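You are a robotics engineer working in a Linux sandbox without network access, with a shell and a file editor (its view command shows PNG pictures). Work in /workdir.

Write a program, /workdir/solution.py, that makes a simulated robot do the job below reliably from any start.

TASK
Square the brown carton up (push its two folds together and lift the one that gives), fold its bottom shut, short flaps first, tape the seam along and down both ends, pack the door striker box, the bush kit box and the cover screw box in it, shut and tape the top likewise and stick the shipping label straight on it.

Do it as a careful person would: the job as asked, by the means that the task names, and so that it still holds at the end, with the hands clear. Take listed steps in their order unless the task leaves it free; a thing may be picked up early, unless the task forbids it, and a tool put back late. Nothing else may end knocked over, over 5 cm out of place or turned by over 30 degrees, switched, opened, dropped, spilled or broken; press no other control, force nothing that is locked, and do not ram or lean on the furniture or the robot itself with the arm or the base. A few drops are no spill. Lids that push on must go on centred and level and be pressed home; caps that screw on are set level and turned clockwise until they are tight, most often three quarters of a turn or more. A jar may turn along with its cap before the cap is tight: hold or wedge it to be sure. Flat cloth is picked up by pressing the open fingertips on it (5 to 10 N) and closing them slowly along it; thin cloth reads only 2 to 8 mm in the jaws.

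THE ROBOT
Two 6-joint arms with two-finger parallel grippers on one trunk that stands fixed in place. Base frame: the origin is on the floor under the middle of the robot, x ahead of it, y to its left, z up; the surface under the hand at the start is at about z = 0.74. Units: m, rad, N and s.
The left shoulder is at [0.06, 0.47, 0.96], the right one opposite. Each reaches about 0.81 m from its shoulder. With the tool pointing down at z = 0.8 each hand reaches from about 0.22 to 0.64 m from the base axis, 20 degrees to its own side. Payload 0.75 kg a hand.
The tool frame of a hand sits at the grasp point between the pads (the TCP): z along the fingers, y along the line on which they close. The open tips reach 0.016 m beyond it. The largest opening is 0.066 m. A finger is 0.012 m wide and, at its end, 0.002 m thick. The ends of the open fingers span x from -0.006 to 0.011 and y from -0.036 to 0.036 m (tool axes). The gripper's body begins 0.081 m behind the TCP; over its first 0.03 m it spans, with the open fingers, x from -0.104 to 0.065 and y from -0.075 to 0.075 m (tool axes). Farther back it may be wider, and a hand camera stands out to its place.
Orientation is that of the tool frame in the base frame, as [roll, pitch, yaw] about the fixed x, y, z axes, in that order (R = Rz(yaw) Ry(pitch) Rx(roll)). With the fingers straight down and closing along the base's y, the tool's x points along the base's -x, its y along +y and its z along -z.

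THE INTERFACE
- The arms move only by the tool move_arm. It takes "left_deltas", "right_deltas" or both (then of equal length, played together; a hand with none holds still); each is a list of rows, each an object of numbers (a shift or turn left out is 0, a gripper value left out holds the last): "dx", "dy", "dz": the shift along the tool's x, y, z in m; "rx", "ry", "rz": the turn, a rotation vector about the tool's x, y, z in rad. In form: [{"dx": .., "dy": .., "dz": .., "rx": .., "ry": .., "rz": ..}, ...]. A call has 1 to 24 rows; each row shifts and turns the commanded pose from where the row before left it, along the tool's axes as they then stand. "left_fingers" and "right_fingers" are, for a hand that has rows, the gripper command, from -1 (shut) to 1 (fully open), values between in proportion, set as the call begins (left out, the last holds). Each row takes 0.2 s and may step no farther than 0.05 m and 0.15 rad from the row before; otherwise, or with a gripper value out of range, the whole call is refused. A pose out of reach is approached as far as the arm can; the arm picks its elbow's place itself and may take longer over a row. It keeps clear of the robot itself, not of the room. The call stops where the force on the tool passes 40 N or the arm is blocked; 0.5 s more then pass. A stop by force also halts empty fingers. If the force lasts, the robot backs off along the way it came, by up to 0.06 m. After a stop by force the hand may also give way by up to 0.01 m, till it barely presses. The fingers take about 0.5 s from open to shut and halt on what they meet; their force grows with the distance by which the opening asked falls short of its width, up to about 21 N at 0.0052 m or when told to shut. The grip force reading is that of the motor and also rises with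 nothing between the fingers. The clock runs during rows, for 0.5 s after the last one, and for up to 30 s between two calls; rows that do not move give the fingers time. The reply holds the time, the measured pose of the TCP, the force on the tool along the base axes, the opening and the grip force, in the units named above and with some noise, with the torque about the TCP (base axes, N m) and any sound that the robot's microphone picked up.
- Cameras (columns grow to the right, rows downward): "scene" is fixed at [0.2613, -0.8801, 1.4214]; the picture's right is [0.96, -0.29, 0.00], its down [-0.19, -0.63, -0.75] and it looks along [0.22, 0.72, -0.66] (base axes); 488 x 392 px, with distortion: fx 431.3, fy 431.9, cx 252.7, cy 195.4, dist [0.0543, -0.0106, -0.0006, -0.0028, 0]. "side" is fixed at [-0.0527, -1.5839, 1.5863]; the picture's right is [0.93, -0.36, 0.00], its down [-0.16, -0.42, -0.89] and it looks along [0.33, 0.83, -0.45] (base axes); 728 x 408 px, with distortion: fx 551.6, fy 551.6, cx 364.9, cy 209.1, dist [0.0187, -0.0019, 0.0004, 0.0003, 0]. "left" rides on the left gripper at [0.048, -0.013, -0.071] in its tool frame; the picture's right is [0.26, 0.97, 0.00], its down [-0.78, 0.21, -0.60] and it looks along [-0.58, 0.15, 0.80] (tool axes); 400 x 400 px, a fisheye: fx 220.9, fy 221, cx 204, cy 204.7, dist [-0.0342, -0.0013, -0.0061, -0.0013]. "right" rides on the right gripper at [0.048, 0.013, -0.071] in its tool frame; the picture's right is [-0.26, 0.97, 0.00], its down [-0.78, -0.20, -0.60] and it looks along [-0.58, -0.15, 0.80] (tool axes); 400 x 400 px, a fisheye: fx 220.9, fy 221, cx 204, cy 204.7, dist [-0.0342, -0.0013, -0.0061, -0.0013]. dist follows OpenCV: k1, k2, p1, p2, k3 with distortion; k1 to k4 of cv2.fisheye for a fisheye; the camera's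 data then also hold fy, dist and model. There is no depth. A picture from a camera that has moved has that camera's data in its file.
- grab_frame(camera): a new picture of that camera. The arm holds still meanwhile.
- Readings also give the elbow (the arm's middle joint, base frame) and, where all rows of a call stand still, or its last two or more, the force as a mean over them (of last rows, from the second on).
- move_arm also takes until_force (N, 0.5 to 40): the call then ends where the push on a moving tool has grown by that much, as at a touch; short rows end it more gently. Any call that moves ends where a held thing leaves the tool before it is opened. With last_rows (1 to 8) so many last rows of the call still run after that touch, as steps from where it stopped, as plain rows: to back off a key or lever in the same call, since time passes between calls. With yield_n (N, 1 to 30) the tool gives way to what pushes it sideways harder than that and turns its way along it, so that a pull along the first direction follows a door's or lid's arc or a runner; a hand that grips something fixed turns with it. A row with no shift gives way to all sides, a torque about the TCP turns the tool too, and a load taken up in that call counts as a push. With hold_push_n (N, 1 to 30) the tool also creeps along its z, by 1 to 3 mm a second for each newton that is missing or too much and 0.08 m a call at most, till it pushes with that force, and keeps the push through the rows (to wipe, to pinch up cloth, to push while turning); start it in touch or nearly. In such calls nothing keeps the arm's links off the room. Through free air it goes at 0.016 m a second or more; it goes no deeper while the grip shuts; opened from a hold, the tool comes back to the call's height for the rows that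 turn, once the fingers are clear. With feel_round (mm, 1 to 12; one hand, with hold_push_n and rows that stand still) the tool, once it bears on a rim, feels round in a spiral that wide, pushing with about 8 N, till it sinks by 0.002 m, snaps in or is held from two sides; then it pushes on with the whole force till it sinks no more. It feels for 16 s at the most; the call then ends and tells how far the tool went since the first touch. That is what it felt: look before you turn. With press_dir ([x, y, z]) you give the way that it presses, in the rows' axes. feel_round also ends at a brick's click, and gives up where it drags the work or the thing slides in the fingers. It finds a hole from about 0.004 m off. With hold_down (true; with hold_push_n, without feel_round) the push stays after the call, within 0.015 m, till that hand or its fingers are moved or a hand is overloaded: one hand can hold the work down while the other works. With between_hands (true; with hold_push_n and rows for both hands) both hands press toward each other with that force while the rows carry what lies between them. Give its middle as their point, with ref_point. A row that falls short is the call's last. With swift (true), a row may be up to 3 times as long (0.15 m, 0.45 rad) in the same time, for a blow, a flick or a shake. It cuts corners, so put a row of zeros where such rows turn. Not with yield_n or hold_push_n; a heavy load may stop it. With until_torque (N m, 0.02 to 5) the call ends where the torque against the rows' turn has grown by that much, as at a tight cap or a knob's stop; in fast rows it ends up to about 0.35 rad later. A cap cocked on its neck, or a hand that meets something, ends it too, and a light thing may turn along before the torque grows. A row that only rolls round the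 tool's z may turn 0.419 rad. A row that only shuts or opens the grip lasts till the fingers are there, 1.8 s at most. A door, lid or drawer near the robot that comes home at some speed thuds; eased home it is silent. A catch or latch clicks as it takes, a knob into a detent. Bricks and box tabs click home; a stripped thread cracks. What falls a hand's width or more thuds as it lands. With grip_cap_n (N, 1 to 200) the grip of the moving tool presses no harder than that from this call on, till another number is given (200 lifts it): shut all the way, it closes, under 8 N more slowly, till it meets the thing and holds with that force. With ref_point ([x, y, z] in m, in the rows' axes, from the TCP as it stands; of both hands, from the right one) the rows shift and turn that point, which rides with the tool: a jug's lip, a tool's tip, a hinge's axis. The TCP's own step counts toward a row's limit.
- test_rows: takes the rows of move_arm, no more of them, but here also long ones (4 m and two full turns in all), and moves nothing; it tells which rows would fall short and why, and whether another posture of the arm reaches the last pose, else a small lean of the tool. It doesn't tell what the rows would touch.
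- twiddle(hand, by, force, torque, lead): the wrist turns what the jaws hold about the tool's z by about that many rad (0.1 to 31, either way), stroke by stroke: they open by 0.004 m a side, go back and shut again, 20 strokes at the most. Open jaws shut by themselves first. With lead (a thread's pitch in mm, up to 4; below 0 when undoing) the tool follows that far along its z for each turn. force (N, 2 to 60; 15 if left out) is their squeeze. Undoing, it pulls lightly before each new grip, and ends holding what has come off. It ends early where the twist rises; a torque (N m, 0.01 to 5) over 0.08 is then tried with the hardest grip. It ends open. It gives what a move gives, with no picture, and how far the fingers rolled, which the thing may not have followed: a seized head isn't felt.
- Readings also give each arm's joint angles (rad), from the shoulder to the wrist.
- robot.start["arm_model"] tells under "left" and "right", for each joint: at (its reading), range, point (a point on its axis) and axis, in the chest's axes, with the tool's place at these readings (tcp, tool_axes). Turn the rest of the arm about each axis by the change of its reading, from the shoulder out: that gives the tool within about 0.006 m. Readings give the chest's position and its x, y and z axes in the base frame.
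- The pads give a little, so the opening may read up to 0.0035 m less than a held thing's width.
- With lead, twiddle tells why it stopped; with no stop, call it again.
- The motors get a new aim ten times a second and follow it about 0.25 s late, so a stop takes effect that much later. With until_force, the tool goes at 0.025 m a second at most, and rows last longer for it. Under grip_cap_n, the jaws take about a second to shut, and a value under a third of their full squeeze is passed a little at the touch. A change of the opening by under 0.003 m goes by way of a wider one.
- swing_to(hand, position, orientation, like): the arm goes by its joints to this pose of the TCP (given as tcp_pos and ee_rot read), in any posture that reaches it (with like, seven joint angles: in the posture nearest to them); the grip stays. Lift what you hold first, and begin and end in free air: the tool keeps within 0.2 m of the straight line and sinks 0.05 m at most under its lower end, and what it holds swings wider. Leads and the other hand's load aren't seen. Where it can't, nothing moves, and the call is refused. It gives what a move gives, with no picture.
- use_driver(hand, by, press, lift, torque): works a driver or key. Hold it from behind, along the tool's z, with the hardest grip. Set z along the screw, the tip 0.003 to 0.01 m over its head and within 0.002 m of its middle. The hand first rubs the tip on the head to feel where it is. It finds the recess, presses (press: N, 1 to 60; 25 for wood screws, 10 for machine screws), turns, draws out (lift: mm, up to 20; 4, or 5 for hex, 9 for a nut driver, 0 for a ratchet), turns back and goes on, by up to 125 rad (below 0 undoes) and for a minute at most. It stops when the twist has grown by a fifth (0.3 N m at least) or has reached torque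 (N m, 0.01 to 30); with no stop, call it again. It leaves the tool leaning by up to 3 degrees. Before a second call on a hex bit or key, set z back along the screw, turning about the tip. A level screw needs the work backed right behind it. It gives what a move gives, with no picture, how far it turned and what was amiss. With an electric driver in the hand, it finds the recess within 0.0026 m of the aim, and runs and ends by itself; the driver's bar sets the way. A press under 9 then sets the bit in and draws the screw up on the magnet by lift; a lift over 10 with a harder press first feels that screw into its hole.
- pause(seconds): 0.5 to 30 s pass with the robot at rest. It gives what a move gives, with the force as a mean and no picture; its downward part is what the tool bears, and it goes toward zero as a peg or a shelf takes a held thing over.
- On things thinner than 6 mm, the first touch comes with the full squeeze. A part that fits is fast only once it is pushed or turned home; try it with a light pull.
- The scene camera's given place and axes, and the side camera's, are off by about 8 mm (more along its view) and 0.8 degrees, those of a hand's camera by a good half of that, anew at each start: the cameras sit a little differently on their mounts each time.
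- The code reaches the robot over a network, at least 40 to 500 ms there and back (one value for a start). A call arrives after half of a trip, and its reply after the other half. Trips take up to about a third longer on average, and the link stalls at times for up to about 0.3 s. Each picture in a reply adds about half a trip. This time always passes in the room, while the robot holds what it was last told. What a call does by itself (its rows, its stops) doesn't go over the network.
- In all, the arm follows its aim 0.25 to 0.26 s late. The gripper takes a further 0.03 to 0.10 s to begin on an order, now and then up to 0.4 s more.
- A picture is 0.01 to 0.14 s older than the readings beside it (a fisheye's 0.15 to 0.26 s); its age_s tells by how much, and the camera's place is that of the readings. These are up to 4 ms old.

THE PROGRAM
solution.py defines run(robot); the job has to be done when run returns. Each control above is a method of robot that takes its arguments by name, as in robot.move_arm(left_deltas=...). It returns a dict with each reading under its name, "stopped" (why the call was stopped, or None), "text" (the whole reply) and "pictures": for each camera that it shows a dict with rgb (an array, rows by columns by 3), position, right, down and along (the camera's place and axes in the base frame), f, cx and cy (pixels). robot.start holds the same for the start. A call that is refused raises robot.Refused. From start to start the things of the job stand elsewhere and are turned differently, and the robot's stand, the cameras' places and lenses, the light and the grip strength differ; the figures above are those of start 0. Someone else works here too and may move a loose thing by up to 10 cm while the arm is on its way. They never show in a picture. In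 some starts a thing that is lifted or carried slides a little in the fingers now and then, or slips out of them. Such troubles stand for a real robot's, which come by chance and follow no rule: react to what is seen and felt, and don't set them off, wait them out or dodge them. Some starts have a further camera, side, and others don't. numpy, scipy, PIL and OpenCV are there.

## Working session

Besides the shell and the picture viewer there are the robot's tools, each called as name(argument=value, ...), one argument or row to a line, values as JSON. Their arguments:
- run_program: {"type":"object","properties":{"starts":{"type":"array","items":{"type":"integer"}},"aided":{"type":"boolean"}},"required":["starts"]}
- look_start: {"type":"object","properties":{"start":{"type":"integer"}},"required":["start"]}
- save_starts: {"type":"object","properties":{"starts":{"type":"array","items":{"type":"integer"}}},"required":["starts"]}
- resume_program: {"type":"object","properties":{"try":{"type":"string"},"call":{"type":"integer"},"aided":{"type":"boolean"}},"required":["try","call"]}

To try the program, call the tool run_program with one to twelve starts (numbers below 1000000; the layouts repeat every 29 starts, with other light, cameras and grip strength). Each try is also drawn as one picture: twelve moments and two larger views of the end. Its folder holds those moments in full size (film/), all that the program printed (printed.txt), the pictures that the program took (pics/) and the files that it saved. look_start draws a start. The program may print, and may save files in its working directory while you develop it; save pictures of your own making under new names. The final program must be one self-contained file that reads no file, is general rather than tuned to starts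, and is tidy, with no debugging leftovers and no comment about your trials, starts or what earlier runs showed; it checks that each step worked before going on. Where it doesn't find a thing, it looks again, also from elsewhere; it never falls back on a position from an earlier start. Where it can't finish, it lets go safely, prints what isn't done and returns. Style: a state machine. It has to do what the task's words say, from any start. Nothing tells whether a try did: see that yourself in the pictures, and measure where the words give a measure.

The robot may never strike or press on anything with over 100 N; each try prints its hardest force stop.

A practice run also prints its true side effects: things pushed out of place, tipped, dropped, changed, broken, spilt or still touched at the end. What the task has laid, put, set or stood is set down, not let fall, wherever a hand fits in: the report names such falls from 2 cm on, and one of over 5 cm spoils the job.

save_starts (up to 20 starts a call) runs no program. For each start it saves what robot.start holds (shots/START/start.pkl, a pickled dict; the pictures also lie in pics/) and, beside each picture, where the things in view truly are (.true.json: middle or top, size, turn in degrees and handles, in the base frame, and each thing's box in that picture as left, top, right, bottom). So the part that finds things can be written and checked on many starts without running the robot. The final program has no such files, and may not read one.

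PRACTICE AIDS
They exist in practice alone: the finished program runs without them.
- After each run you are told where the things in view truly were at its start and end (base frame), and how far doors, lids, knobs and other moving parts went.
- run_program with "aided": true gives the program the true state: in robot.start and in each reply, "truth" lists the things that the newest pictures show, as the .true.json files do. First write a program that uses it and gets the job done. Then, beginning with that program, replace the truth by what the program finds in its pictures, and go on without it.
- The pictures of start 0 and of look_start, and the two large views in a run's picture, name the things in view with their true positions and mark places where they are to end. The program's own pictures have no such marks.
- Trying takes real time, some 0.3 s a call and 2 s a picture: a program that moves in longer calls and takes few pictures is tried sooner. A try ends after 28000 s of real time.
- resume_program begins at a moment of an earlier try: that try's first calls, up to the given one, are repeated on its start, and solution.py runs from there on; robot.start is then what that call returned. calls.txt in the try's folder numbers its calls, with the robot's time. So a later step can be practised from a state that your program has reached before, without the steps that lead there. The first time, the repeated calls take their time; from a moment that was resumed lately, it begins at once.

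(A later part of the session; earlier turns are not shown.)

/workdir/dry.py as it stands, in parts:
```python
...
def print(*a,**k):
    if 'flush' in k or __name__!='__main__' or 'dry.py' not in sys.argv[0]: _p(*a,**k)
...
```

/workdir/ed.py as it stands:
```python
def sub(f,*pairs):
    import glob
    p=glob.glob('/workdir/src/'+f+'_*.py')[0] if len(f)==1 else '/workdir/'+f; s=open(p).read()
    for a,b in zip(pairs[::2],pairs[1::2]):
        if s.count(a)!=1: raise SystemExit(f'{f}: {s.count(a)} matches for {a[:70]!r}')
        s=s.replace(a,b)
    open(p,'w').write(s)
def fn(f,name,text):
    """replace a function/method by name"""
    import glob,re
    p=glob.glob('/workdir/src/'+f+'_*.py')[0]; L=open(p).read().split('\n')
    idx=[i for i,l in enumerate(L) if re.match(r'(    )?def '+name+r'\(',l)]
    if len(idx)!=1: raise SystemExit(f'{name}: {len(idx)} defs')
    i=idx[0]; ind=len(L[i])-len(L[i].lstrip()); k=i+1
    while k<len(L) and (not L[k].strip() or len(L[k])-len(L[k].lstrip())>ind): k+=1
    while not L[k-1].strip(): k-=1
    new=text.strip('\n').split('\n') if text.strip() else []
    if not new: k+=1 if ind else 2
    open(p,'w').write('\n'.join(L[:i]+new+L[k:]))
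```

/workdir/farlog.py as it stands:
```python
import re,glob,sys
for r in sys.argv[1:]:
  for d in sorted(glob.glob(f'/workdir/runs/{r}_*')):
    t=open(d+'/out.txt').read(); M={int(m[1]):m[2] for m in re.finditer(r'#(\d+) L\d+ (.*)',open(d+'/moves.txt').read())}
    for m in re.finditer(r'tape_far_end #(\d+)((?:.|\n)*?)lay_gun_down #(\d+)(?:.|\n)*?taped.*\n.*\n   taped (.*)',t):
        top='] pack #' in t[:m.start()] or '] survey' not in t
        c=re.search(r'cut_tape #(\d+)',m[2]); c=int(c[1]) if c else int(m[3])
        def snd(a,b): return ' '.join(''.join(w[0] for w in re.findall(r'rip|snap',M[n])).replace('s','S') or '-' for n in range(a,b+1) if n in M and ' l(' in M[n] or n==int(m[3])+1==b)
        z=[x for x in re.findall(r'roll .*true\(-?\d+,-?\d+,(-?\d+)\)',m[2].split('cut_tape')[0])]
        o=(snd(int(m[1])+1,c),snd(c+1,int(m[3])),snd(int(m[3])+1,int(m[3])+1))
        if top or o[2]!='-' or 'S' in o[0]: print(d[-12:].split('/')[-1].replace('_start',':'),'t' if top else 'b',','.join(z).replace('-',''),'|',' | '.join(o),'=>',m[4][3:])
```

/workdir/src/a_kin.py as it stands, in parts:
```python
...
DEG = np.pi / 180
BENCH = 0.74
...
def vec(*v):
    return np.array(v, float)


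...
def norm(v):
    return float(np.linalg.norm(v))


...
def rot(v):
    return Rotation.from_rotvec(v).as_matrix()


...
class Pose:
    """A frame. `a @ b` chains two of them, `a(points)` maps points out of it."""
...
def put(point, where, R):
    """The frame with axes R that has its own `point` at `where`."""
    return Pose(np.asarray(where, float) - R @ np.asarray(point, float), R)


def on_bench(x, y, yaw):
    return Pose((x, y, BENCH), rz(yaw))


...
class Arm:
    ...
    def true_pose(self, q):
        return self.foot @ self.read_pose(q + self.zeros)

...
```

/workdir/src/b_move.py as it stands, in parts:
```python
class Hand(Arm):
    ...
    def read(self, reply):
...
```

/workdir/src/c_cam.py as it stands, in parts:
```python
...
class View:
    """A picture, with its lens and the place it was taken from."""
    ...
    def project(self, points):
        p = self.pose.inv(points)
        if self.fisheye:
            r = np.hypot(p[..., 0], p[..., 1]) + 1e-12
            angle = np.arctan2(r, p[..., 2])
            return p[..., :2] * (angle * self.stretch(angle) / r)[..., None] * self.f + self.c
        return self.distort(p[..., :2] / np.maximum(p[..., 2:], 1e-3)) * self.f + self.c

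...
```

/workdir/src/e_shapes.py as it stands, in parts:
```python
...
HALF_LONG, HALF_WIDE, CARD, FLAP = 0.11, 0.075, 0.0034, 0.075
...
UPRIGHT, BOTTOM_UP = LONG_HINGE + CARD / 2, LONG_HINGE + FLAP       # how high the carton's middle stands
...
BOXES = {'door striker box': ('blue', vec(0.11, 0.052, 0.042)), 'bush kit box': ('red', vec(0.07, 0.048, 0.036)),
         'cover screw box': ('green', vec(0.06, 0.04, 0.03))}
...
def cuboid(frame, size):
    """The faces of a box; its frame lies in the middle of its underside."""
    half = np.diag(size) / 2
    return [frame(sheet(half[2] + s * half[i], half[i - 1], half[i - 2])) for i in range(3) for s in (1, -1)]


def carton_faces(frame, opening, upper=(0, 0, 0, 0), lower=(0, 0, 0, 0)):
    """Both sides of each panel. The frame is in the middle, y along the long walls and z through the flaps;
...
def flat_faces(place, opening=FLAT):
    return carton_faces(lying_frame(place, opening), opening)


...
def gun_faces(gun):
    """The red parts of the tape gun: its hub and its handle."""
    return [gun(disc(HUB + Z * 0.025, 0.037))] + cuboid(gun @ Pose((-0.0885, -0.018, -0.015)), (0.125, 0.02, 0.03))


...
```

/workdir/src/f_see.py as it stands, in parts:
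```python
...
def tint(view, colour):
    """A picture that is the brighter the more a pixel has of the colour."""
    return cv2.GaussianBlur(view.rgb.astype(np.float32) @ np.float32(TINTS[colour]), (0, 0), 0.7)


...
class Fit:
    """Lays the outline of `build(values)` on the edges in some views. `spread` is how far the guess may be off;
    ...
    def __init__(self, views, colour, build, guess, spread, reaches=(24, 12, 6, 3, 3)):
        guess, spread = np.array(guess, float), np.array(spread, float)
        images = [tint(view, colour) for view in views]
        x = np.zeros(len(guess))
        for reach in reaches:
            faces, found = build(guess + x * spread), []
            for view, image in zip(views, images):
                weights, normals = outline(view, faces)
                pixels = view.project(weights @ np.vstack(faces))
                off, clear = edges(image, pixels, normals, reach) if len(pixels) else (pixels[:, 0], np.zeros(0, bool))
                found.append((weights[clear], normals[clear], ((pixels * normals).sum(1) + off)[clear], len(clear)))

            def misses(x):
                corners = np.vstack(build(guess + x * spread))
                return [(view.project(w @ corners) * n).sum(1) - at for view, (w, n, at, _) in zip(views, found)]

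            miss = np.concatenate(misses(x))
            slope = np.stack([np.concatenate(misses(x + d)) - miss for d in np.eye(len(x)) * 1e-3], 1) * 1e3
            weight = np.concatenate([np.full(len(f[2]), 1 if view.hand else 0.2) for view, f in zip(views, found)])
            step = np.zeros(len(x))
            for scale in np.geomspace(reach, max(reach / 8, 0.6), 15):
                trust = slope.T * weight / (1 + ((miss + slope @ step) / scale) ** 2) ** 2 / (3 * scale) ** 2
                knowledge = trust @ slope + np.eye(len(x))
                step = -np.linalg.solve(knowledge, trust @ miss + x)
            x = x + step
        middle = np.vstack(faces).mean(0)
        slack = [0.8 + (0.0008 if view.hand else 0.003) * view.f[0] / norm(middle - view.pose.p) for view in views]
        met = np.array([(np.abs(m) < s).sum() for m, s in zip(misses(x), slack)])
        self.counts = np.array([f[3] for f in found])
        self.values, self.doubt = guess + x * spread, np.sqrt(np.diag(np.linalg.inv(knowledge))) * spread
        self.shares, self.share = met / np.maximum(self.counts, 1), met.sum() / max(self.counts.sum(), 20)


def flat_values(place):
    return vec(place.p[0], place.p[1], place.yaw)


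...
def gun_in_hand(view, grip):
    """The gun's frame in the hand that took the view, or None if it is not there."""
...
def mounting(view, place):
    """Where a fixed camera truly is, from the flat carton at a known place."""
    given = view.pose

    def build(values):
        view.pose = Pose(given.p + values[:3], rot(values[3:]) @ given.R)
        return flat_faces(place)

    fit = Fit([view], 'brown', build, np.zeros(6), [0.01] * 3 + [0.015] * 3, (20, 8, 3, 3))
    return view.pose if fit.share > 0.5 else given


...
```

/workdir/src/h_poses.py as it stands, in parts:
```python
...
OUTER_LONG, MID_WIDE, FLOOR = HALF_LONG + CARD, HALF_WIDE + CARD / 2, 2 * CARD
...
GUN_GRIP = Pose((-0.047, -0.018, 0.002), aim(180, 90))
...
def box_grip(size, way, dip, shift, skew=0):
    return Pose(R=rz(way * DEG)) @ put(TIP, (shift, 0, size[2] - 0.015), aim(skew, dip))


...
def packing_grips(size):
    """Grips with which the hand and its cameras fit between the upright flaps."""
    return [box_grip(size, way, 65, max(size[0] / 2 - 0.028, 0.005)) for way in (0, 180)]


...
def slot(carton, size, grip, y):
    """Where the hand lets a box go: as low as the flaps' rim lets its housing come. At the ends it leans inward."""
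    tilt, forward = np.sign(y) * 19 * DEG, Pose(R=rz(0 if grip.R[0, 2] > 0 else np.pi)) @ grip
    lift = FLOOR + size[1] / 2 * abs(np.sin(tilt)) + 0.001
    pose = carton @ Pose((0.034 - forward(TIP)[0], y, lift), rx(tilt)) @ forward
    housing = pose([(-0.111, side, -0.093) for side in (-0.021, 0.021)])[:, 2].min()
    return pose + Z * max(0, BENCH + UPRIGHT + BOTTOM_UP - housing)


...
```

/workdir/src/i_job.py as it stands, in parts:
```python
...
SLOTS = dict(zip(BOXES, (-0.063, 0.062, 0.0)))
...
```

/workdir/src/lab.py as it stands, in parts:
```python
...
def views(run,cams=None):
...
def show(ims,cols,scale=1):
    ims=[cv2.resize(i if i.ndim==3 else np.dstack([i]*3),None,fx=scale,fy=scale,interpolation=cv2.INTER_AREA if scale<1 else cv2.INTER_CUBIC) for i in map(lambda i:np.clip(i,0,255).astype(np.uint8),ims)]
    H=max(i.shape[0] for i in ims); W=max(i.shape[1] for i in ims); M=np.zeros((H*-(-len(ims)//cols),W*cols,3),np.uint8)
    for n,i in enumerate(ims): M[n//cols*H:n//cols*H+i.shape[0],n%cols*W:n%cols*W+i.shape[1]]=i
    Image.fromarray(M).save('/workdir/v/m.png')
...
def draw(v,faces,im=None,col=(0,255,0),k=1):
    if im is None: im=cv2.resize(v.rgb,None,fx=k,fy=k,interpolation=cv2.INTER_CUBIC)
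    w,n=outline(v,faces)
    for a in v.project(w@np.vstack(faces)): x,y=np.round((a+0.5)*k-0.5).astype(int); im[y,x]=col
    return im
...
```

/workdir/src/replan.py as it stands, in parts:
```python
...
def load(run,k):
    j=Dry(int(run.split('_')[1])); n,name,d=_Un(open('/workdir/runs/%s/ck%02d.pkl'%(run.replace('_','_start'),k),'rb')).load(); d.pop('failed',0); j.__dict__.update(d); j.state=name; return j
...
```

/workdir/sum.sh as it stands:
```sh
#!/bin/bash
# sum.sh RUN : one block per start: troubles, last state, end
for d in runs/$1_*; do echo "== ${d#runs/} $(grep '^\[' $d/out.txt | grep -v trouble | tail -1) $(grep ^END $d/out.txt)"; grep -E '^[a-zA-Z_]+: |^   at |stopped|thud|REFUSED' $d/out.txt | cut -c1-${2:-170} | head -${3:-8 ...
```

```bash
cd /workdir && export OMP_NUM_THREADS=1 OPENBLAS_NUM_THREADS=1; ./sum.sh 115 | cut -c1-200 | head -70; python3 - <<'E'
exec(open('src/lab.py').read())
V=[v for v in views('115_196') if v.state=='take_gun']
print([(v.n,v.cam) for v in V][:14])
V=[v for v in V if v.n>500]
place=on_bench(.371,-.093,28.5*DEG)
def faces(place,opening,flaps): return carton_faces(place+Z*UPRIGHT,opening,flaps,np.full(4,np.pi/2))
ims=[]
for vs in (V[0:2],V[2:4],V[0:1],V[1:2]):
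    fit=Fit(vs,'brown',lambda v:faces(on_bench(*v[:3]),v[3],v[4:]),np.r_[flat_values(place),92*DEG,vec(88,90,88,90)*DEG],[.03,.03,.2,.15]+[.05]*4,(24,12,6,3,3))
    print(fit.shares.round(2),fit.counts,round(fit.share,2),fit.values[:2].round(4),(fit.values[2:]/DEG).round(1))
    if len(vs)==2: ims+=[draw(v,faces(on_bench(*fit.values[:3]),fit.values[3],fit.values[4:]),k=2) for v in vs]
show([i[:500,100:700] for i in ims],2)
E
```

```text
== 115_start190 [39] press_label #711 t1153 r985 END t1189 r1014 left: 0
== 115_start194 [36] press_label #618 t998 r862 END t1030 r887 left: 0
== 115_start196 [52] give_up #698 t1095 r958 END t1110 r967 left: 3
tape_near_end: the tape does not take on the carton
   at Trouble [('tape_near_end', 673)]
take_gun: the carton does not stand as it should
   at Trouble [('take_gun', 632), ('sight_carton', -258)]
take_gun: the carton does not stand as it should
   at Trouble [('take_gun', 632), ('sight_carton', -258)]
take_gun: the carton does not stand as it should
   at Trouble [('take_gun', 632), ('sight_carton', -258)]
== 115_start198 [46] press_label #823 t1378 r1194 END t1414 r1238 left: 0
check_tape: the tape has a gap
== 115_start199 [35] press_label #639 t1183 r965 END t1218 r991 left: 0
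== 115_start200 [36] press_label #656 t1044 r931 END t1074 r955 left: 0
== 115_start201 [42] press_label #733 t1256 r1061 END t1292 r1096 left: 0
make_room: the door striker box cannot be gripped where it is
   at Trouble [('make_room', 130), ('park', 206), ('pick', 236)]
== 115_start202 [35] press_label #648 t1117 r924 END t1156 r953 left: 0
== 115_start203 [36] press_label #629 t1158 r983 END t1198 r1010 left: 0
== 115_start204 [41] press_label #681 t1203 r1020 END t1237 r1046 left: 0
take_gun: the tape gun sits askew in the fingers
   at Trouble [('take_gun', 643), ('allow_for_slip', 614)]
== 115_start205 [36] press_label #653 t1035 r887 END t1065 r911 left: 0
== 115_start206 [40] press_label #686 t1112 r961 END t1145 r986 left: 0
pack: the bush kit box cannot be gripped where it is
   at Trouble [('pack', 829), ('pick', 236)]
[(255, 'right'), (256, 'scene'), (261, 'right'), (268, 'right'), (272, 'right'), (281, 'right'), (282, 'right'), (317, 'right'), (318, 'scene'), (322, 'right'), (331, 'right'), (332, 'right'), (581, 'right'), (582, 'scene')]
[0.93 0.1 ] [104  90] 0.55 [ 0.3756 -0.0858] [28.3 87.8 88.  90.  88.  90. ]
[0.99 0.14] [103 181] 0.45 [ 0.3752 -0.0873] [28.  86.3 88.4 90.  88.  90. ]
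[0.93] [103] 0.93 [ 0.3756 -0.0857] [28.4 87.8 88.  90.  87.9 90. ]
[0.74] [93] 0.74 [ 0.367  -0.1094] [27.  92.8 88.  90.  88.  90. ]
```

View /workdir/v/m.png

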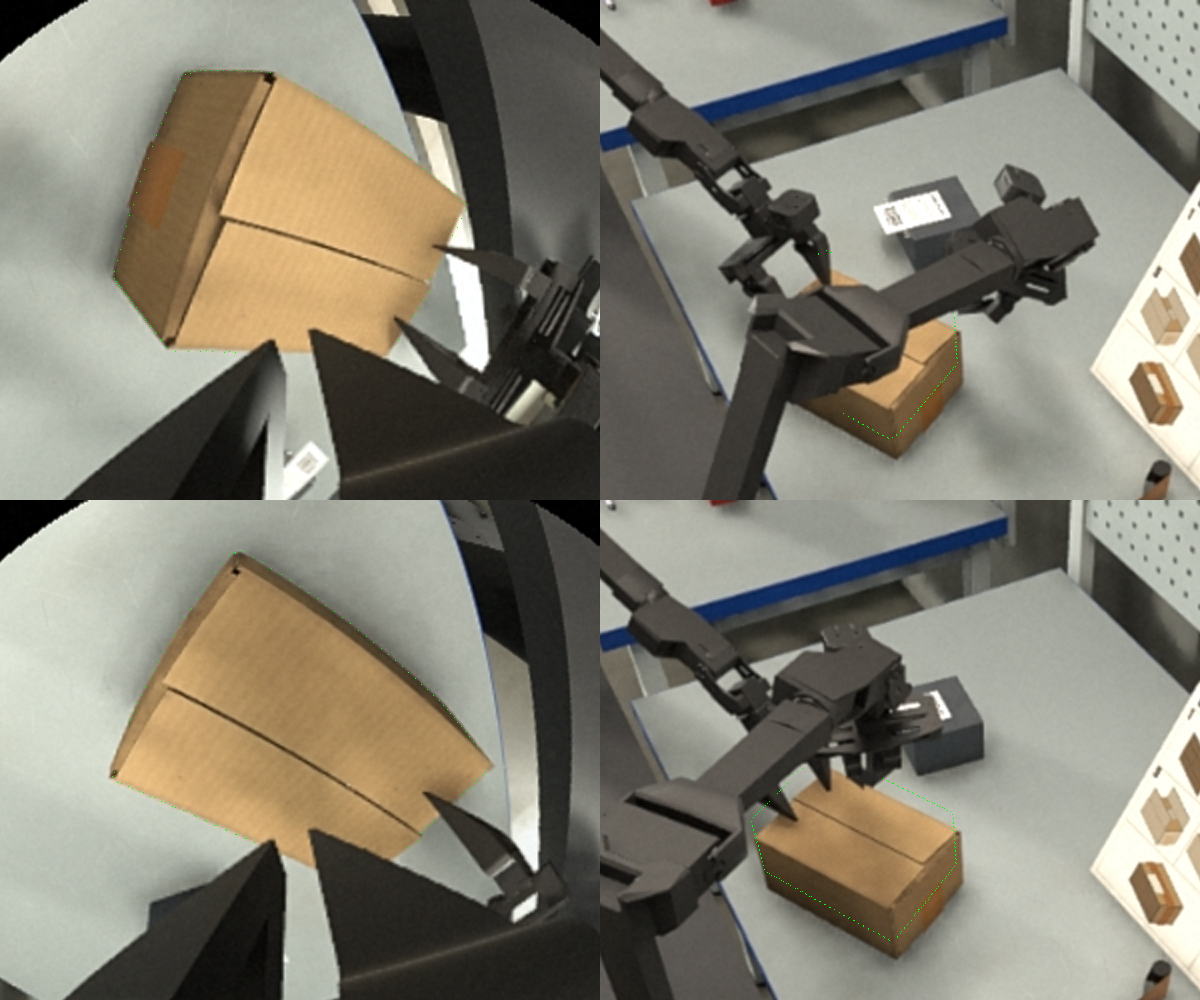

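```bash
cd /workdir && export OMP_NUM_THREADS=1 OPENBLAS_NUM_THREADS=1 && cat > mnt.py <<'E'
exec(open('src/lab.py').read())
def mount(view,place,reaches,spread):
    given=view.given
    def build(values):
        view.pose = Pose(given.p + values[:3], rot(values[3:]) @ given.R); return flat_faces(place)
    fit = Fit([view], 'brown', build, np.zeros(6), spread, reaches); return fit
ims=[]
for r in sys.argv[1:]:
  for d in sorted(glob.glob(f'runs/{r}_*')):
    n=d.split('/')[-1]; o=[]
    for v in [v for v in views(n,('scene','side')) if v.state=='survey' and v.n>40][:2]:
        t=[l for l in pickle.load(open(d+'/log.pkl','rb')) if l['kind']=='pic' and l['state']=='survey' and any(t['name']=='brown carton inside' for t in l['truth'] or [])][0]
        t={x['name']:x for x in t['truth']}['brown carton inside']; c=t.get('centre') or t['top']; place=on_bench(c[0],c[1],t['yaw']*DEG); place=place@Pose(Y*0.045)
        v.given=View(v.log['pic']).pose; v.pose=v.given; p0=v.project(place(HALF_WIDE,0,0))
        for reaches,sp in (((20,8,3,3),[.01]*3+[.015]*3),((24,16,12,6,3,3),[.01]*3+[.04]*3)):
            f=mount(v,place,reaches,sp); o.append('%s %.2f(%d) %.0fpx'%(v.cam[:2],f.share,f.counts[0],norm(v.project(place(HALF_WIDE,0,0))-p0)))
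            if '196' in n: ims.append(draw(v,flat_faces(place),k=1))
    print(n[-3:],' | '.join(o))
if ims: show(ims,2)
E
python3 mnt.py 115 112 110
```

```text
190 sc 0.80(203) 5px | sc 0.84(197) 5px | si 0.91(118) 1px | si 0.91(117) 1px
194 sc 1.00(173) 1px | sc 1.00(165) 1px | si 0.89(95) 3px | si 0.83(96) 3px
196 sc 0.70(155) 6px | sc 1.00(153) 10px | si 0.93(122) 6px | si 0.98(116) 6px
198 sc 1.00(192) 4px | sc 1.00(196) 4px | si 0.93(132) 3px | si 0.94(133) 3px
199 sc 1.00(171) 3px | sc 1.00(167) 3px | si 1.00(112) 6px | si 1.00(113) 6px
200 sc 1.00(142) 3px | sc 1.00(142) 3px | si 0.95(148) 6px | si 0.95(148) 6px
201 sc 1.00(123) 7px | sc 1.00(125) 8px | si 1.00(100) 2px | si 1.00(101) 2px
202 sc 1.00(182) 7px | sc 1.00(181) 7px | si 0.93(147) 1px | si 0.93(150) 1px
203 sc 1.00(118) 7px | sc 1.00(118) 7px | si 0.97(155) 3px | si 0.97(155) 3px
204 sc 0.99(156) 3px | sc 0.99(156) 3px | si 0.94(108) 8px | si 0.94(108) 8px
205 sc 1.00(171) 2px | sc 1.00(178) 2px | si 1.00(123) 5px | si 1.00(122) 5px
206 sc 0.98(172) 9px | sc 0.98(175) 9px | si 0.88(115) 1px | si 0.84(116) 2px
174 sc 1.00(103) 3px | sc 1.00(103) 3px | si 0.87(105) 7px | si 0.90(105) 8px
175 sc 1.00(144) 5px | sc 1.00(138) 6px | si 0.93(101) 6px | si 0.94(102) 6px
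176 sc 1.00(155) 4px | sc 1.00(155) 4px | si 0.90(126) 1px | si 0.90(126) 1px
177 sc 1.00(158) 4px | sc 1.00(164) 4px | si 0.98(127) 4px | si 0.98(127) 4px
178 sc 1.00(234) 6px | sc 1.00(238) 6px | si 0.95(195) 2px | si 0.95(195) 2px
179 sc 0.98(100) 8px | sc 0.98(102) 8px | si 0.91(98) 2px | si 0.90(101) 3px
180 sc 1.00(149) 5px | sc 1.00(164) 5px | si 0.95(166) 8px | si 0.96(160) 8px
181 sc 0.95(173) 3px | sc 0.88(172) 5px | si 0.82(131) 4px | si 0.73(132) 4px
182 sc 1.00(171) 4px | sc 1.00(172) 4px | si 0.88(115) 4px | si 0.82(114) 4px
183 sc 0.72(192) 5px | sc 1.00(189) 10px | si 0.95(131) 5px | si 0.95(134) 5px
184 sc 1.00(142) 2px | sc 1.00(142) 2px | si 1.00(125) 1px | si 1.00(126) 2px
185 sc 1.00(83) 2px | sc 1.00(84) 2px | si 0.92(106) 6px | si 0.90(106) 6px
122 sc 1.00(172) 7px | sc 1.00(168) 7px | si 1.00(178) 5px | si 0.99(179) 6px
123 sc 1.00(155) 7px | sc 1.00(150) 7px | si 0.92(134) 4px | si 0.92(137) 4px
126 sc 0.62(157) 2px | sc 1.00(159) 12px | si 1.00(127) 8px | si 1.00(128) 8px
143 sc 1.00(128) 3px | sc 1.00(131) 3px | si 0.81(97) 2px | si 0.79(97) 3px
150 sc 0.99(157) 8px | sc 0.99(159) 8px | si 0.77(93) 2px | si 0.77(93) 2px
156 sc 1.00(115) 6px | sc 1.00(115) 7px | si 0.86(104) 2px | si 0.87(105) 2px
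157 sc 0.85(197) 3px | sc 0.85(192) 3px | si 0.95(128) 1px | si 0.90(126) 2px
170 sc 0.98(125) 4px | sc 0.98(124) 4px | si 0.82(113) 3px | si 0.83(113) 3px
171 sc 1.00(165) 9px | sc 1.00(161) 9px | si 0.96(159) 0px | si 0.96(159) 0px
172 sc 1.00(143) 3px | sc 1.00(150) 3px | si 0.93(109) 4px | si 0.97(110) 5px
t68 sc 1.00(157) 8px | sc 1.00(158) 8px | si 1.00(160) 1px | si 0.99(158) 1px
t92 sc 0.99(117) 4px | sc 0.99(114) 4px | si 0.74(148) 3px | si 0.74(148) 3px
```

```bash
cd /workdir && export OMP_NUM_THREADS=1 OPENBLAS_NUM_THREADS=1 && python3 - <<'E'
from ed import *
sub('f',"[0.01] * 3 + [0.015] * 3, (20, 8, 3, 3))","[0.01] * 3 + [0.04] * 3, (24, 16, 12, 6, 3, 3))",
"""        images = [tint(view, colour) for view in views]
""","""        images, worth = [tint(view, colour) for view in views], np.array([1 if view.hand else 0.2 for view in views])
""",
"""            weight = np.concatenate([np.full(len(f[2]), 1 if view.hand else 0.2) for view, f in zip(views, found)])
""","""            weight = np.repeat(worth, [len(f[2]) for f in found])
""",
"met.sum() / max(self.counts.sum(), 20)","worth @ met / max(worth @ self.counts, 20)")
E
python3 - <<'E'
exec(open('src/lab.py').read())
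for n,(c,size) in BOXES.items():
    for sz in (size,size[[0,2,1]]):
        g=packing_grips(sz)[0]; d=slot(on_bench(.34,0,8*DEG),sz,g,SLOTS[n]); b=d@g.inv
        print(n,sz,'low corner',round((np.vstack(cuboid(b,sz))[:,2].min()-BENCH-FLOOR)*1e3,1),'centre drop',round((b(0,0,sz[2]/2)[2]-BENCH-FLOOR-sz[2]/2)*1e3,1),d.p.round(3))
E
grep -n "self.move({left: down}" src/i_job.py; for d in runs/115_start{199,200,194,202,203,205}; do echo $d; grep -E " L83[5-8] " $d/moves.txt | cut -c1-75 | paste - - - - | cut -c1-260; done
```

```text
door striker box [0.11  0.052 0.042] low corner 7.0 centre drop 14.3 [ 0.374 -0.045  0.801]
door striker box [0.11  0.042 0.052] low corner 1.0 centre drop 6.4 [ 0.373 -0.042  0.803]
bush kit box [0.07  0.048 0.036] low corner 13.3 centre drop 20.1 [0.36  0.054 0.801]
bush kit box [0.07  0.036 0.048] low corner 3.9 centre drop 8.5 [0.36  0.05  0.801]
cover screw box [0.06 0.04 0.03] low corner 11.2 centre drop 11.2 [0.367 0.004 0.788]
cover screw box [0.06 0.03 0.04] low corner 1.2 centre drop 1.2 [0.367 0.004 0.788]
836:        self.move({left: down}, 0.03)
runs/115_start199
  #380 L835 l(367,-47,841)e(-1,0,2)F(1,-1,1)g51.7 	  #381 L836 l(367,-47,801)e(-1,0,1)F(1,0,-1)g51.7 	  #383 L838 l(367,-47,1001)e(-1,0,1)F(0,1,-3)g63.5 	  #408 L835 l(358,53,841)e(-1,-1,-1)F(0,-1,2)g46.4 
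  #409 L836 l(358,53,801)e(0,-1,1)F(0,-1,3)g46.4 	  #411 L838 l(358,53,1001)e(0,-1,-4)F(-2,2,-2)g60.5 	  #437 L835 l(362,2,828)e(-3,2,0)F(0,-1,1)g39.2 	  #438 L836 l(362,2,788)e(-2,3,1)F(0,0,2)g39.2 
  #440 L838 l(362,2,988)e(-2,4,-4)F(0,0,-3)g52.4 			
runs/115_start200
  #395 L835 l(368,-45,841)e(1,1,-1)F(0,1,-1)g51.3 	  #396 L836 l(368,-45,801)e(0,1,0)F(0,0,0)g51.3 	  #398 L838 l(368,-45,1001)e(0,0,-3)F(1,0,-2)g63.6 	  #419 L835 l(358,54,841)e(0,0,1)F(1,0,0)g46.2 
  #420 L836 l(358,54,801)e(0,0,1)F(1,0,2)g46.2 	  #422 L838 l(358,54,1001)e(-1,0,-2)F(-1,2,-2)g60.2 	  #447 L835 l(363,4,828)e(2,0,4)F(0,-1,0)g39.1 	  #448 L836 l(363,4,788)e(2,-1,4)F(0,-1,1)g39.1 
  #450 L838 l(363,4,988)e(1,0,-1)F(0,-1,-3)g52.4 			
runs/115_start194
  #361 L835 l(374,-43,841)e(-1,-3,5)F(1,-2,0)g51.5 	  #362 L836 l(374,-43,801)e(-1,-3,3)F(1,-1,0)g51.5 	  #364 L838 l(374,-43,1001)e(-1,-2,2)F(2,-4,-1)g64.5 	  #387 L835 l(362,58,841)e(-2,1,-3)F(0,-2,1)g46.3 
  #388 L836 l(362,58,801)e(-1,3,1)F(-4,5,7)g46.3 	  #390 L838 l(362,58,1001)e(-1,1,-8)F(-2,4,-3)g60.3 	  #414 L835 l(369,8,828)e(-1,-1,1)F(1,-2,1)g39.2 	  #415 L836 l(369,8,788)e(0,-2,2)F(-1,0,2)g39.2 
  #417 L838 l(369,8,988)e(-1,-1,-3)F(0,0,-2)g52.2 			
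runs/115_start202
  #384 L835 l(382,-44,841)e(-3,2,2)F(1,-1,0)g51.5 	  #385 L836 l(382,-44,801)e(-3,2,4)F(0,-1,0)g51.5 	  #387 L838 l(382,-44,1001)e(-3,3,-2)F(0,0,-3)g63.7 	  #409 L835 l(369,60,841)e(0,-2,4)F(1,0,1)g46.5 
  #410 L836 l(369,60,801)e(-1,0,1)F(1,1,0)g46.5 	  #412 L838 l(369,60,1001)e(-1,-1,-5)F(-1,3,-3)g60.4 	  #435 L835 l(375,10,828)e(-1,0,2)F(0,-2,1)g39.3 	  #436 L836 l(375,10,788)e(-1,-2,2)F(0,-1,0)g39.3 
  #438 L838 l(375,10,988)e(0,-1,-3)F(0,1,-2)g52.1 			
runs/115_start203
  #377 L835 l(364,-46,841)e(0,0,1)F(0,-1,0)g51.5 	  #378 L836 l(364,-46,801)e(-1,0,0)F(1,0,0)g51.5 	  #380 L838 l(364,-46,1001)e(0,0,-1)F(0,0,-3)g64.4 	  #401 L835 l(355,53,841)e(0,0,0)F(-1,2,1)g46.2 
  #402 L836 l(355,53,801)e(0,1,0)F(-1,2,1)g46.2 	  #404 L838 l(355,53,1001)e(0,0,-6)F(-2,3,-2)g60.3 	  #428 L835 l(361,3,828)e(-2,0,0)F(0,0,1)g39.3 	  #429 L836 l(361,3,788)e(-1,-1,1)F(2,-1,1)g39.3 
  #431 L838 l(361,3,988)e(-1,-1,-3)F(1,0,-3)g52.4 			
runs/115_start205
  #389 L835 l(371,-46,841)e(-1,-1,2)F(1,-1,0)g51.5 	  #390 L836 l(371,-46,801)e(0,-2,2)F(1,-3,-1)g51.5 	  #392 L838 l(371,-46,1001)e(-2,0,-1)F(0,1,-4)g63.7 	  #413 L835 l(363,52,841)e(0,0,3)F(0,-1,1)g46.4 
  #414 L836 l(363,52,801)e(0,0,2)F(0,-1,1)g46.4 	  #416 L838 l(363,52,1001)e(0,2,2)F(-3,6,-3)g59.8 	  #441 L835 l(368,1,828)e(4,-5,3)F(1,-2,1)g39.2 	  #442 L836 l(368,1,788)e(5,-5,3)F(0,-2,1)g39.2 
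  #444 L838 l(368,1,988)e(3,-2,-2)F(0,1,-3)g52.6 			
```

```bash
cd /workdir && export OMP_NUM_THREADS=1 OPENBLAS_NUM_THREADS=1 && python3 - <<'E'
from ed import *
sub('h',"return pose + Z * max(0, BENCH + UPRIGHT + BOTTOM_UP - housing)","return pose + Z * max(0, BENCH + UPRIGHT + BOTTOM_UP - 0.003 - housing)",
"(shift, 0, size[2] - 0.015)","(shift, 0, size[2] - 0.014)")
E
python3 farlog.py 115 | cut -c1-200; sed -n '/\] tape_near_end/,/\] check_tape/p' runs/115_start196/out.txt | head -30 | cut -c1-150; echo; grep -B6 -A14 "sits askew" runs/115_start204/out.txt | cut -c1-170
```

```text
115:190 t 12,31,54 | r r r | S - | - => 47 50
115:194 t 11,28,51 | r r r | SrS - | - => 39 47
115:198 t 13,35,66,76,80 | r r - - - | - - - S - | - => 25 58
115:198 t 14,36,67 | r r r | - - - - S - | - => 59 61
115:199 t 13,31,57 | r r rSr |  | S => 50 52
115:200 t 12,31,33,45,66 | r - - r Sr |  | S => 50 52
115:201 t 13,32,54 | r r r | SrS - | - => 45 51
115:202 t 13,32,60 | r r rSr |  | S => 47 50
115:203 t 13,31,55 | r r rSr |  | S => 47 51
115:204 t 13,31,51 | r r r | SrS - | - => 48 54
115:205 t 13,30,44,53,74 | r - - r Sr |  | S => 48 50
115:206 t 9,27,51 | r r r | SrS - | - => 38 44
[13] tape_near_end #282 t486 r373
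   roll    (0,-125,-45) true(-1,-129,-45) rot(0,0,1) F(3,-5,-8) g21.6 
   roll    (1,-125,-44) true(0,-128,-44) rot(0,0,1) F(2,-6,-8) g21.6 
   roll    (2,-125,-44) true(0,-128,-44) rot(0,0,0) F(1,-8,-8) g21.6 
   roll    (2,-124,-44) true(0,-129,-44) rot(0,0,1) F(2,-7,-8) g21.6 
   roll    (2,-124,-43) true(-1,-129,-43) rot(-1,0,1) F(1,-9,-8) g21.6 
   roll    (2,-123,-42) true(1,-128,-42) rot(0,1,1) F(2,-11,-8) g21.6 
   roll    (2,-123,-42) true(1,-128,-44) rot(0,1,1) F(1,-11,-6) g21.6 
tape_near_end: the tape does not take on the carton
   at Trouble [('tape_near_end', 673)]
  #304 T yaw-60 tilt90 bbf=90.3 fbf=90.3 ftf=1.3 in[0.371,-0.095,0.911] lbf=90 lw=88.2 rbf=90 rw=88.2
[14] trouble #304
[15] recover #304 t499 r394
[16] lay_gun_down #305 t500 r395
  #306 L732 r(567,-411,1041)e(-1,1,0)F(-4,2,-4)g21.6 heard: snap
   in hand 1.0 [-0.  -0.4  0.7 -0.1 -0.6  1.3]
  #314 measure tape gun True (548,-546) 77 err (8,11)0.9
[17] take_gun #314 t517 r414
  #318 carton True (376,-88) 31.7 op92 (88,90,88,90) | T yaw-60 tilt90 bbf=90.3 fbf=90.3 ftf=1.3 in[0.371,-0.095,0.911] lbf=90 lw=88.1 rbf=90 rw=88.1
  #322 measure tape gun True (549,-546) 77 err (9,11)0.6
   grasp   (-82,-444,-150)  F(7,-5,-4) g21.6 
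   in hand 1.0 [ 1.5 -0.7  0.6 -0.1 -1.1 -0.2]
   up      (-1,-190,-27) true(-1,-192,-25) rot(0,0,0) F(-3,2,-4) g21.6 
[18] tape_near_end #332 t547 r444
   roll    (0,-126,-44) true(2,-128,-41) rot(1,1,0) F(3,-4,-9) g21.6 
   roll    (0,-125,-43) true(1,-129,-43) rot(0,0,1) F(3,-5,-9) g21.6 
   roll    (0,-125,-43) true(2,-129,-41) rot(1,1,0) F(2,-5,-8) g21.6  rip
   roll    (-1,-124,0) true(2,-128,-1) rot(1,1,1) F(0,-3,-8) g21.6  rip rip
   roll    (-3,-129,0) true(-1,-134,-1) rot(1,1,1) F(-2,1,-2) g21.6  rip rip
[19] tape_seam #345 t557 r457

  #252 carton True (376,-93) 30.5 op91 (88,90,88,90) | T yaw-59 tilt90 bbf=87.7 fbf=88.9 in[0.374,-0.092,0.911] lbf=89.6 lw=89.1 rbf=89.6 rw=89.1
  #257 measure tape gun True (484,-567) 10 err (0,-1)-0.3
  #264 measure tape gun True (566,-556) 77 err (-1,0)0.1
  #268 measure tape gun True (566,-556) 77 err (-1,0)-0.0
   grasp   (-52,-463,-149)  F(-6,5,1) g21.6 
   in hand 0.31 [-1.  -1.4 -0.1 -0.3 -0.4  1.3]
take_gun: the tape gun sits askew in the fingers
   at Trouble [('take_gun', 643), ('allow_for_slip', 614)]
  #283 T yaw-59 tilt90 bbf=89.5 fbf=90.1 ftf=1.2 in[0.373,-0.092,0.911] lbf=89.8 lw=89.1 rbf=89.8
[13] trouble #283
[14] recover #283 t516 r411
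[15] lay_gun_down #284 t517 r412
   in hand 0.32 [-1.  -1.4  0.  -0.3  0.   1.3]
  #293 measure tape gun True (588,-552) 78 err (-2,-1)-0.4
[16] take_gun #293 t533 r429
  #297 carton True (376,-92) 30.5 op91 (88,90,88,90) | T yaw-59 tilt90 bbf=89.7 fbf=90.2 ftf=1.3 in[0.373,-0.092,0.911] lbf=89.9 lw=89.1 rbf=89.9 rw=89.1
  #301 measure tape gun True (589,-551) 77 err (-1,0)-0.5
   grasp   (-45,-463,-150)  F(7,-6,-2) g21.6 
   in hand 0.99 [-0.2 -0.4  1.2 -0.3 -0.1  0.3]
   up      (3,-190,-26) true(6,-191,-24) rot(0,0,0) F(0,0,-8) g21.6 
[17] tape_near_end #311 t565 r461
```

```bash
cd /workdir && export OMP_NUM_THREADS=1 OPENBLAS_NUM_THREADS=1 && grep -E "#28[3-6] " runs/115_start196/moves.txt | cut -c1-150; grep -h "learnt" runs/115_*/out.txt | cut -c1-170; python3 - <<'E'
exec(open('src/lab.py').read())
V=[v for v in views('115_204',['right']) if 275<v.n<312]
print([(v.n,v.state) for v in V])
ims=[]
for v in V[:1]+V[-2:-1]:
    g=gun_in_hand(v,GUN_GRIP); h=v.hand.true_pose(v.q)
    ims.append(draw(v,gun_faces(h@(g or GUN_GRIP.inv)),k=2)[:,:700])
    for sp in ((.004,.1),(.008,.2),(.012,.3)):
        def slipped(x): return GUN_GRIP.inv @ put(GUN_GRIP.p, GUN_GRIP.p + x[:3], rot(x[3:]))
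        fit = Fit([v], 'red', lambda x: gun_faces(h @ slipped(x)), np.zeros(6), [sp[0]] * 3 + [sp[1]] * 3, (40, 24, 12, 6, 3, 3)); print(sp,round(fit.share,2),fit.counts,(fit.values * ([1e3] * 3 + [1 / DEG] * 3)).round(1))
show(ims,2,0.8)
E
```

```text
  #283 L669 r(537,-360,925)e(2,-2,-2)F(1,0,-2)g21.6 
  #284 L670 r(537,-360,925)e(0,0,-1)F(1,0,-2)g21.6 s
  #285 L653 r(534,-354,925)e(-1,-1,-1)F(5,-3,-8)g21.6 l(336,-21,937)e(3,1,-2)F(2,-3,12)g65.1 
  learnt (2,4)-0.0 (9,1,-4,-57,20,38,0,-2,-1,-2,5,3,0,-3,0,1) (7,1,-6,-9,-3,38,0,2,-2,1,1,-3,-5,0,2,-6)
  learnt (5,5)0.1 (-4,3,3,-12,8,20,4,1,-1,0,-4,5,3,2,-15,5) (5,4,-6,10,-48,-10,-4,-1,-2,1,-4,0,-2,-5,3,-4)
  learnt (3,9)0.9 (10,4,-5,-64,5,-18,-4,0,-2,3,0,0,0,-2,-4,3) (-1,2,1,46,-17,-97,4,1,-1,6,-2,1,2,3,-4,-6)
  learnt (0,-10)-0.7 (-3,1,-8,56,-16,-49,4,1,-2,-3,0,-3,-5,-3,-2,-18) (7,1,-4,-74,7,-3,-4,0,-2,-1,-1,-1,-2,-6,1,-3)
  learnt (4,-1)-0.3 (-14,3,8,44,-8,17,5,1,-1,-6,-3,1,0,1,-5,-6) (-1,0,-6,-6,-29,5,-5,-1,-2,1,3,2,2,1,1,-6)
  learnt (-3,1)0.1 (-10,-2,-6,39,26,32,1,3,-2,-6,6,-4,3,1,4,-3) (-7,3,-9,34,17,10,-2,-3,-2,4,2,-1,0,6,-1,-9)
  learnt (4,0)-0.2 (4,4,-1,-2,-46,-16,-2,1,0,2,-4,-4,-1,0,-3,-1) (-2,3,-2,8,-2,-14,3,0,-2,2,-4,2,-2,-5,0,-5)
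  learnt (-3,-2)-0.7 (-2,2,4,12,3,-24,0,0,-1,-2,-2,1,4,-1,0,0) (0,5,0,-21,23,46,0,0,-1,2,-5,5,-5,-6,10,8)
  learnt (1,3)0.5 (4,0,3,-9,-41,50,-3,2,-2,-5,2,-8,2,8,-3,-6) (-5,3,-1,36,3,-52,3,-1,-1,1,-4,6,1,-10,0,-4)
  learnt (0,-1)-0.6 (13,0,0,-47,-14,57,-3,-3,-2,-2,3,4,-7,-3,0,-10) (5,10,5,-37,10,7,3,3,0,1,-10,-2,0,-2,-6,-8)
  learnt (0,-2)-0.8 (10,-1,-8,-23,-6,-8,-1,-2,-3,-3,8,1,6,1,6,-1) (8,0,-3,-51,22,-1,1,2,0,0,3,1,0,-2,-3,4)
  learnt (-4,-5)-0.9 (-12,-2,-7,70,20,24,6,2,-1,-5,6,5,3,-1,-2,7) (2,2,-6,-32,7,-1,-6,-2,-3,0,2,-2,0,3,2,-2)
[(277, 'take_gun'), (283, 'take_gun'), (287, 'lay_gun_down'), (293, 'lay_gun_down'), (296, 'take_gun'), (301, 'take_gun'), (310, 'take_gun'), (311, 'take_gun')]
   in hand 0.31 [-1.  -1.4 -0.1 -0.3 -0.4  1.3]
(0.004, 0.1) 0.31 [148] [-1.  -1.4 -0.1 -0.3 -0.4  1.3]
(0.008, 0.2) 0.38 [198] [-1.3 -1.8 -3.2  1.5 -1.8  1.5]
(0.012, 0.3) 0.54 [201] [ -3.1  -1.6 -12.3   1.4  -6.5   1.3]
   in hand 0.99 [-0.2 -0.4  1.2 -0.3 -0.1  0.3]
(0.004, 0.1) 0.99 [147] [-0.2 -0.4  1.2 -0.3 -0.1  0.3]
(0.008, 0.2) 0.99 [147] [-0.1 -0.5  1.2 -0.7 -0.6  0.2]
(0.012, 0.3) 0.99 [147] [-0.1 -0.5  1.3 -0.5 -0.4  0.2]
```

View /workdir/v/m.png

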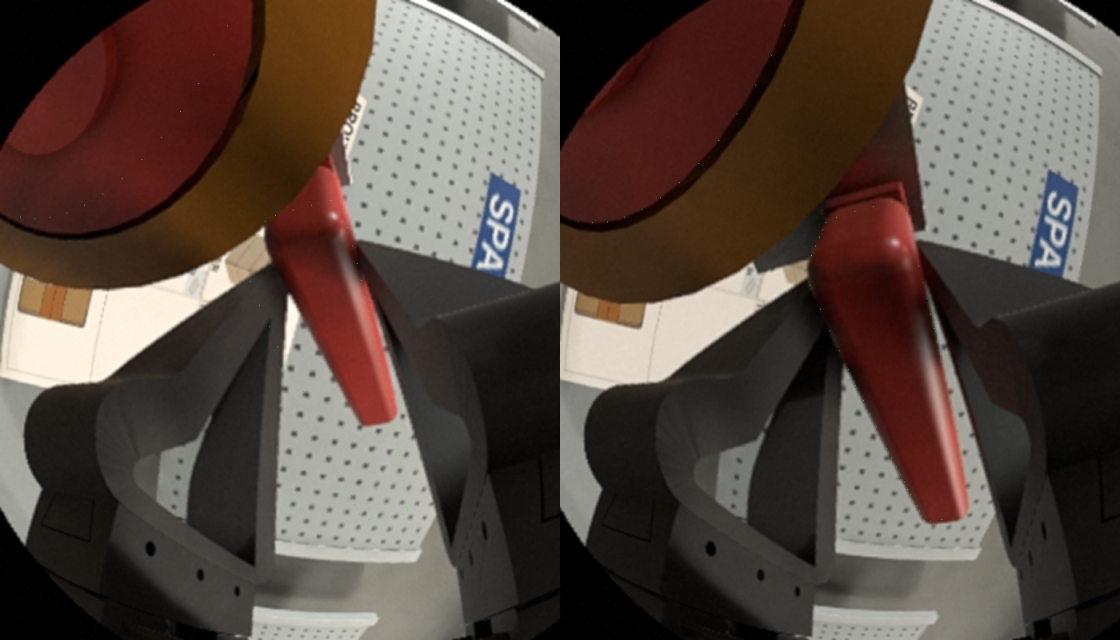

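```bash
cd /workdir && export OMP_NUM_THREADS=1 OPENBLAS_NUM_THREADS=1; cat runs/{110,112,115}_*/out.txt runs/{107,114}_*/printed.txt | grep -E "^[a-z_]+: " | sed -E 's/(door striker|bush kit|cover screw) box/BOX/; s/\[.*//' | sort | uniq -c | sort -rn; grep -B8 -A22 "cannot be gripped" runs/115_start206/out.txt | grep -E "measure|^\[|cannot" | cut -c1-120;  grep -B8 -A22 "cannot be gripped" runs/115_start201/out.txt | grep -E "measure|^\[|cannot" | cut -c1-120
```

```text
     18 check_tape: the tape has a gap
     11 take_gun: the carton does not stand as it should
      7 check_tape: the work is out of reach
      5 turn_over: the work is out of reach
      4 tape_again: the left hand has left its path
      4 take_gun: the work is out of reach
      4 set_at_station: the carton does not stand as it should
      3 tape_near_end: the tape does not take on the carton
      2 tape_seam: the tape does not run on along the seam
      2 tape_far_end: the tape gun sits askew in the fingers
      2 take_gun: the tape gun sits askew in the fingers
      2 recover: the left hand has left its path
      2 make_room: the left arm was stopped on its way
      2 make_room: the fingers missed the BOX
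      1 tape_again: the right arm was stopped on its way
      1 square_up: the fingers have slipped off the folds
      1 pack: the left arm was stopped on its way
      1 pack: the fingers missed the BOX
      1 pack: the BOX cannot be gripped where it is
      1 make_room: the BOX cannot be gripped where it is
[18] turn_over #338 t555 r485
[19] pack #351 t591 r511
  #368 measure door striker box True (357,267) 18 err (2,-5)-0.5
[20] pack #383 t644 r548
  #395 measure bush kit box True (652,287) 0 err (3,-7)-1.0
pack: the bush kit box cannot be gripped where it is
[21] trouble #401
[22] recover #401 t666 r566
[23] pack #406 t673 r569
  #418 measure cover screw box True (478,321) -89 err (2,-6)-1.1
[24] pack #432 t716 r600
  #444 measure bush kit box True (651,287) 1 err (2,-7)-0.3
[25] pack #454 t749 r624
  #466 measure bush kit box True (579,341) -0 err (3,-6)-1.2
[26] set_at_station #480 t791 r656
[27] fold_short_flaps #507 t834 r684
[28] fold_long_flaps #525 t868 r712
  #69 measure tape gun True (489,-615) 10 err (5,1)0.1
  #72 measure label True (509,22) 17 err (5,1)0.3
  #75 measure door striker box True (338,-14) 75 err (5,1)-0.2
  #78 measure bush kit box True (614,-120) 69 err (4,1)-0.9
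  #81 measure cover screw box True (538,182) 19 err (7,1)-0.2
[2] make_room #81 t150 r136
  #85 measure door striker box True (409,-76) 70 err (7,1)0.7
make_room: the door striker box cannot be gripped where it is
[3] trouble #91
[4] recover #91 t168 r155
  #102 measure flat carton True (453,-286) -114 err (4,1)-0.3
[5] make_room #102 t182 r163
  #107 measure door striker box True (406,-75) 69 err (4,2)0.2
[6] make_room #117 t212 r185
  #122 measure door striker box True (360,32) -20 err (5,1)0.1
[7] make_room #132 t238 r203
  #136 measure bush kit box True (614,-119) 70 err (4,2)0.4
[8] make_room #147 t265 r225
  #152 measure bush kit box True (322,62) -21 err (6,1)-0.6
[9] make_room #160 t288 r242
  #176 measure flat carton True (419,-242) -103 err (4,2)-0.1
[10] make_room #176 t319 r263
  #189 measure flat carton True (364,-215) -86 err (4,0)-0.4
[11] make_room #189 t342 r279
[12] square_up #189 t342 r279
  #201 measure flat carton True (365,-215) -86 err (5,0)-0.1
```

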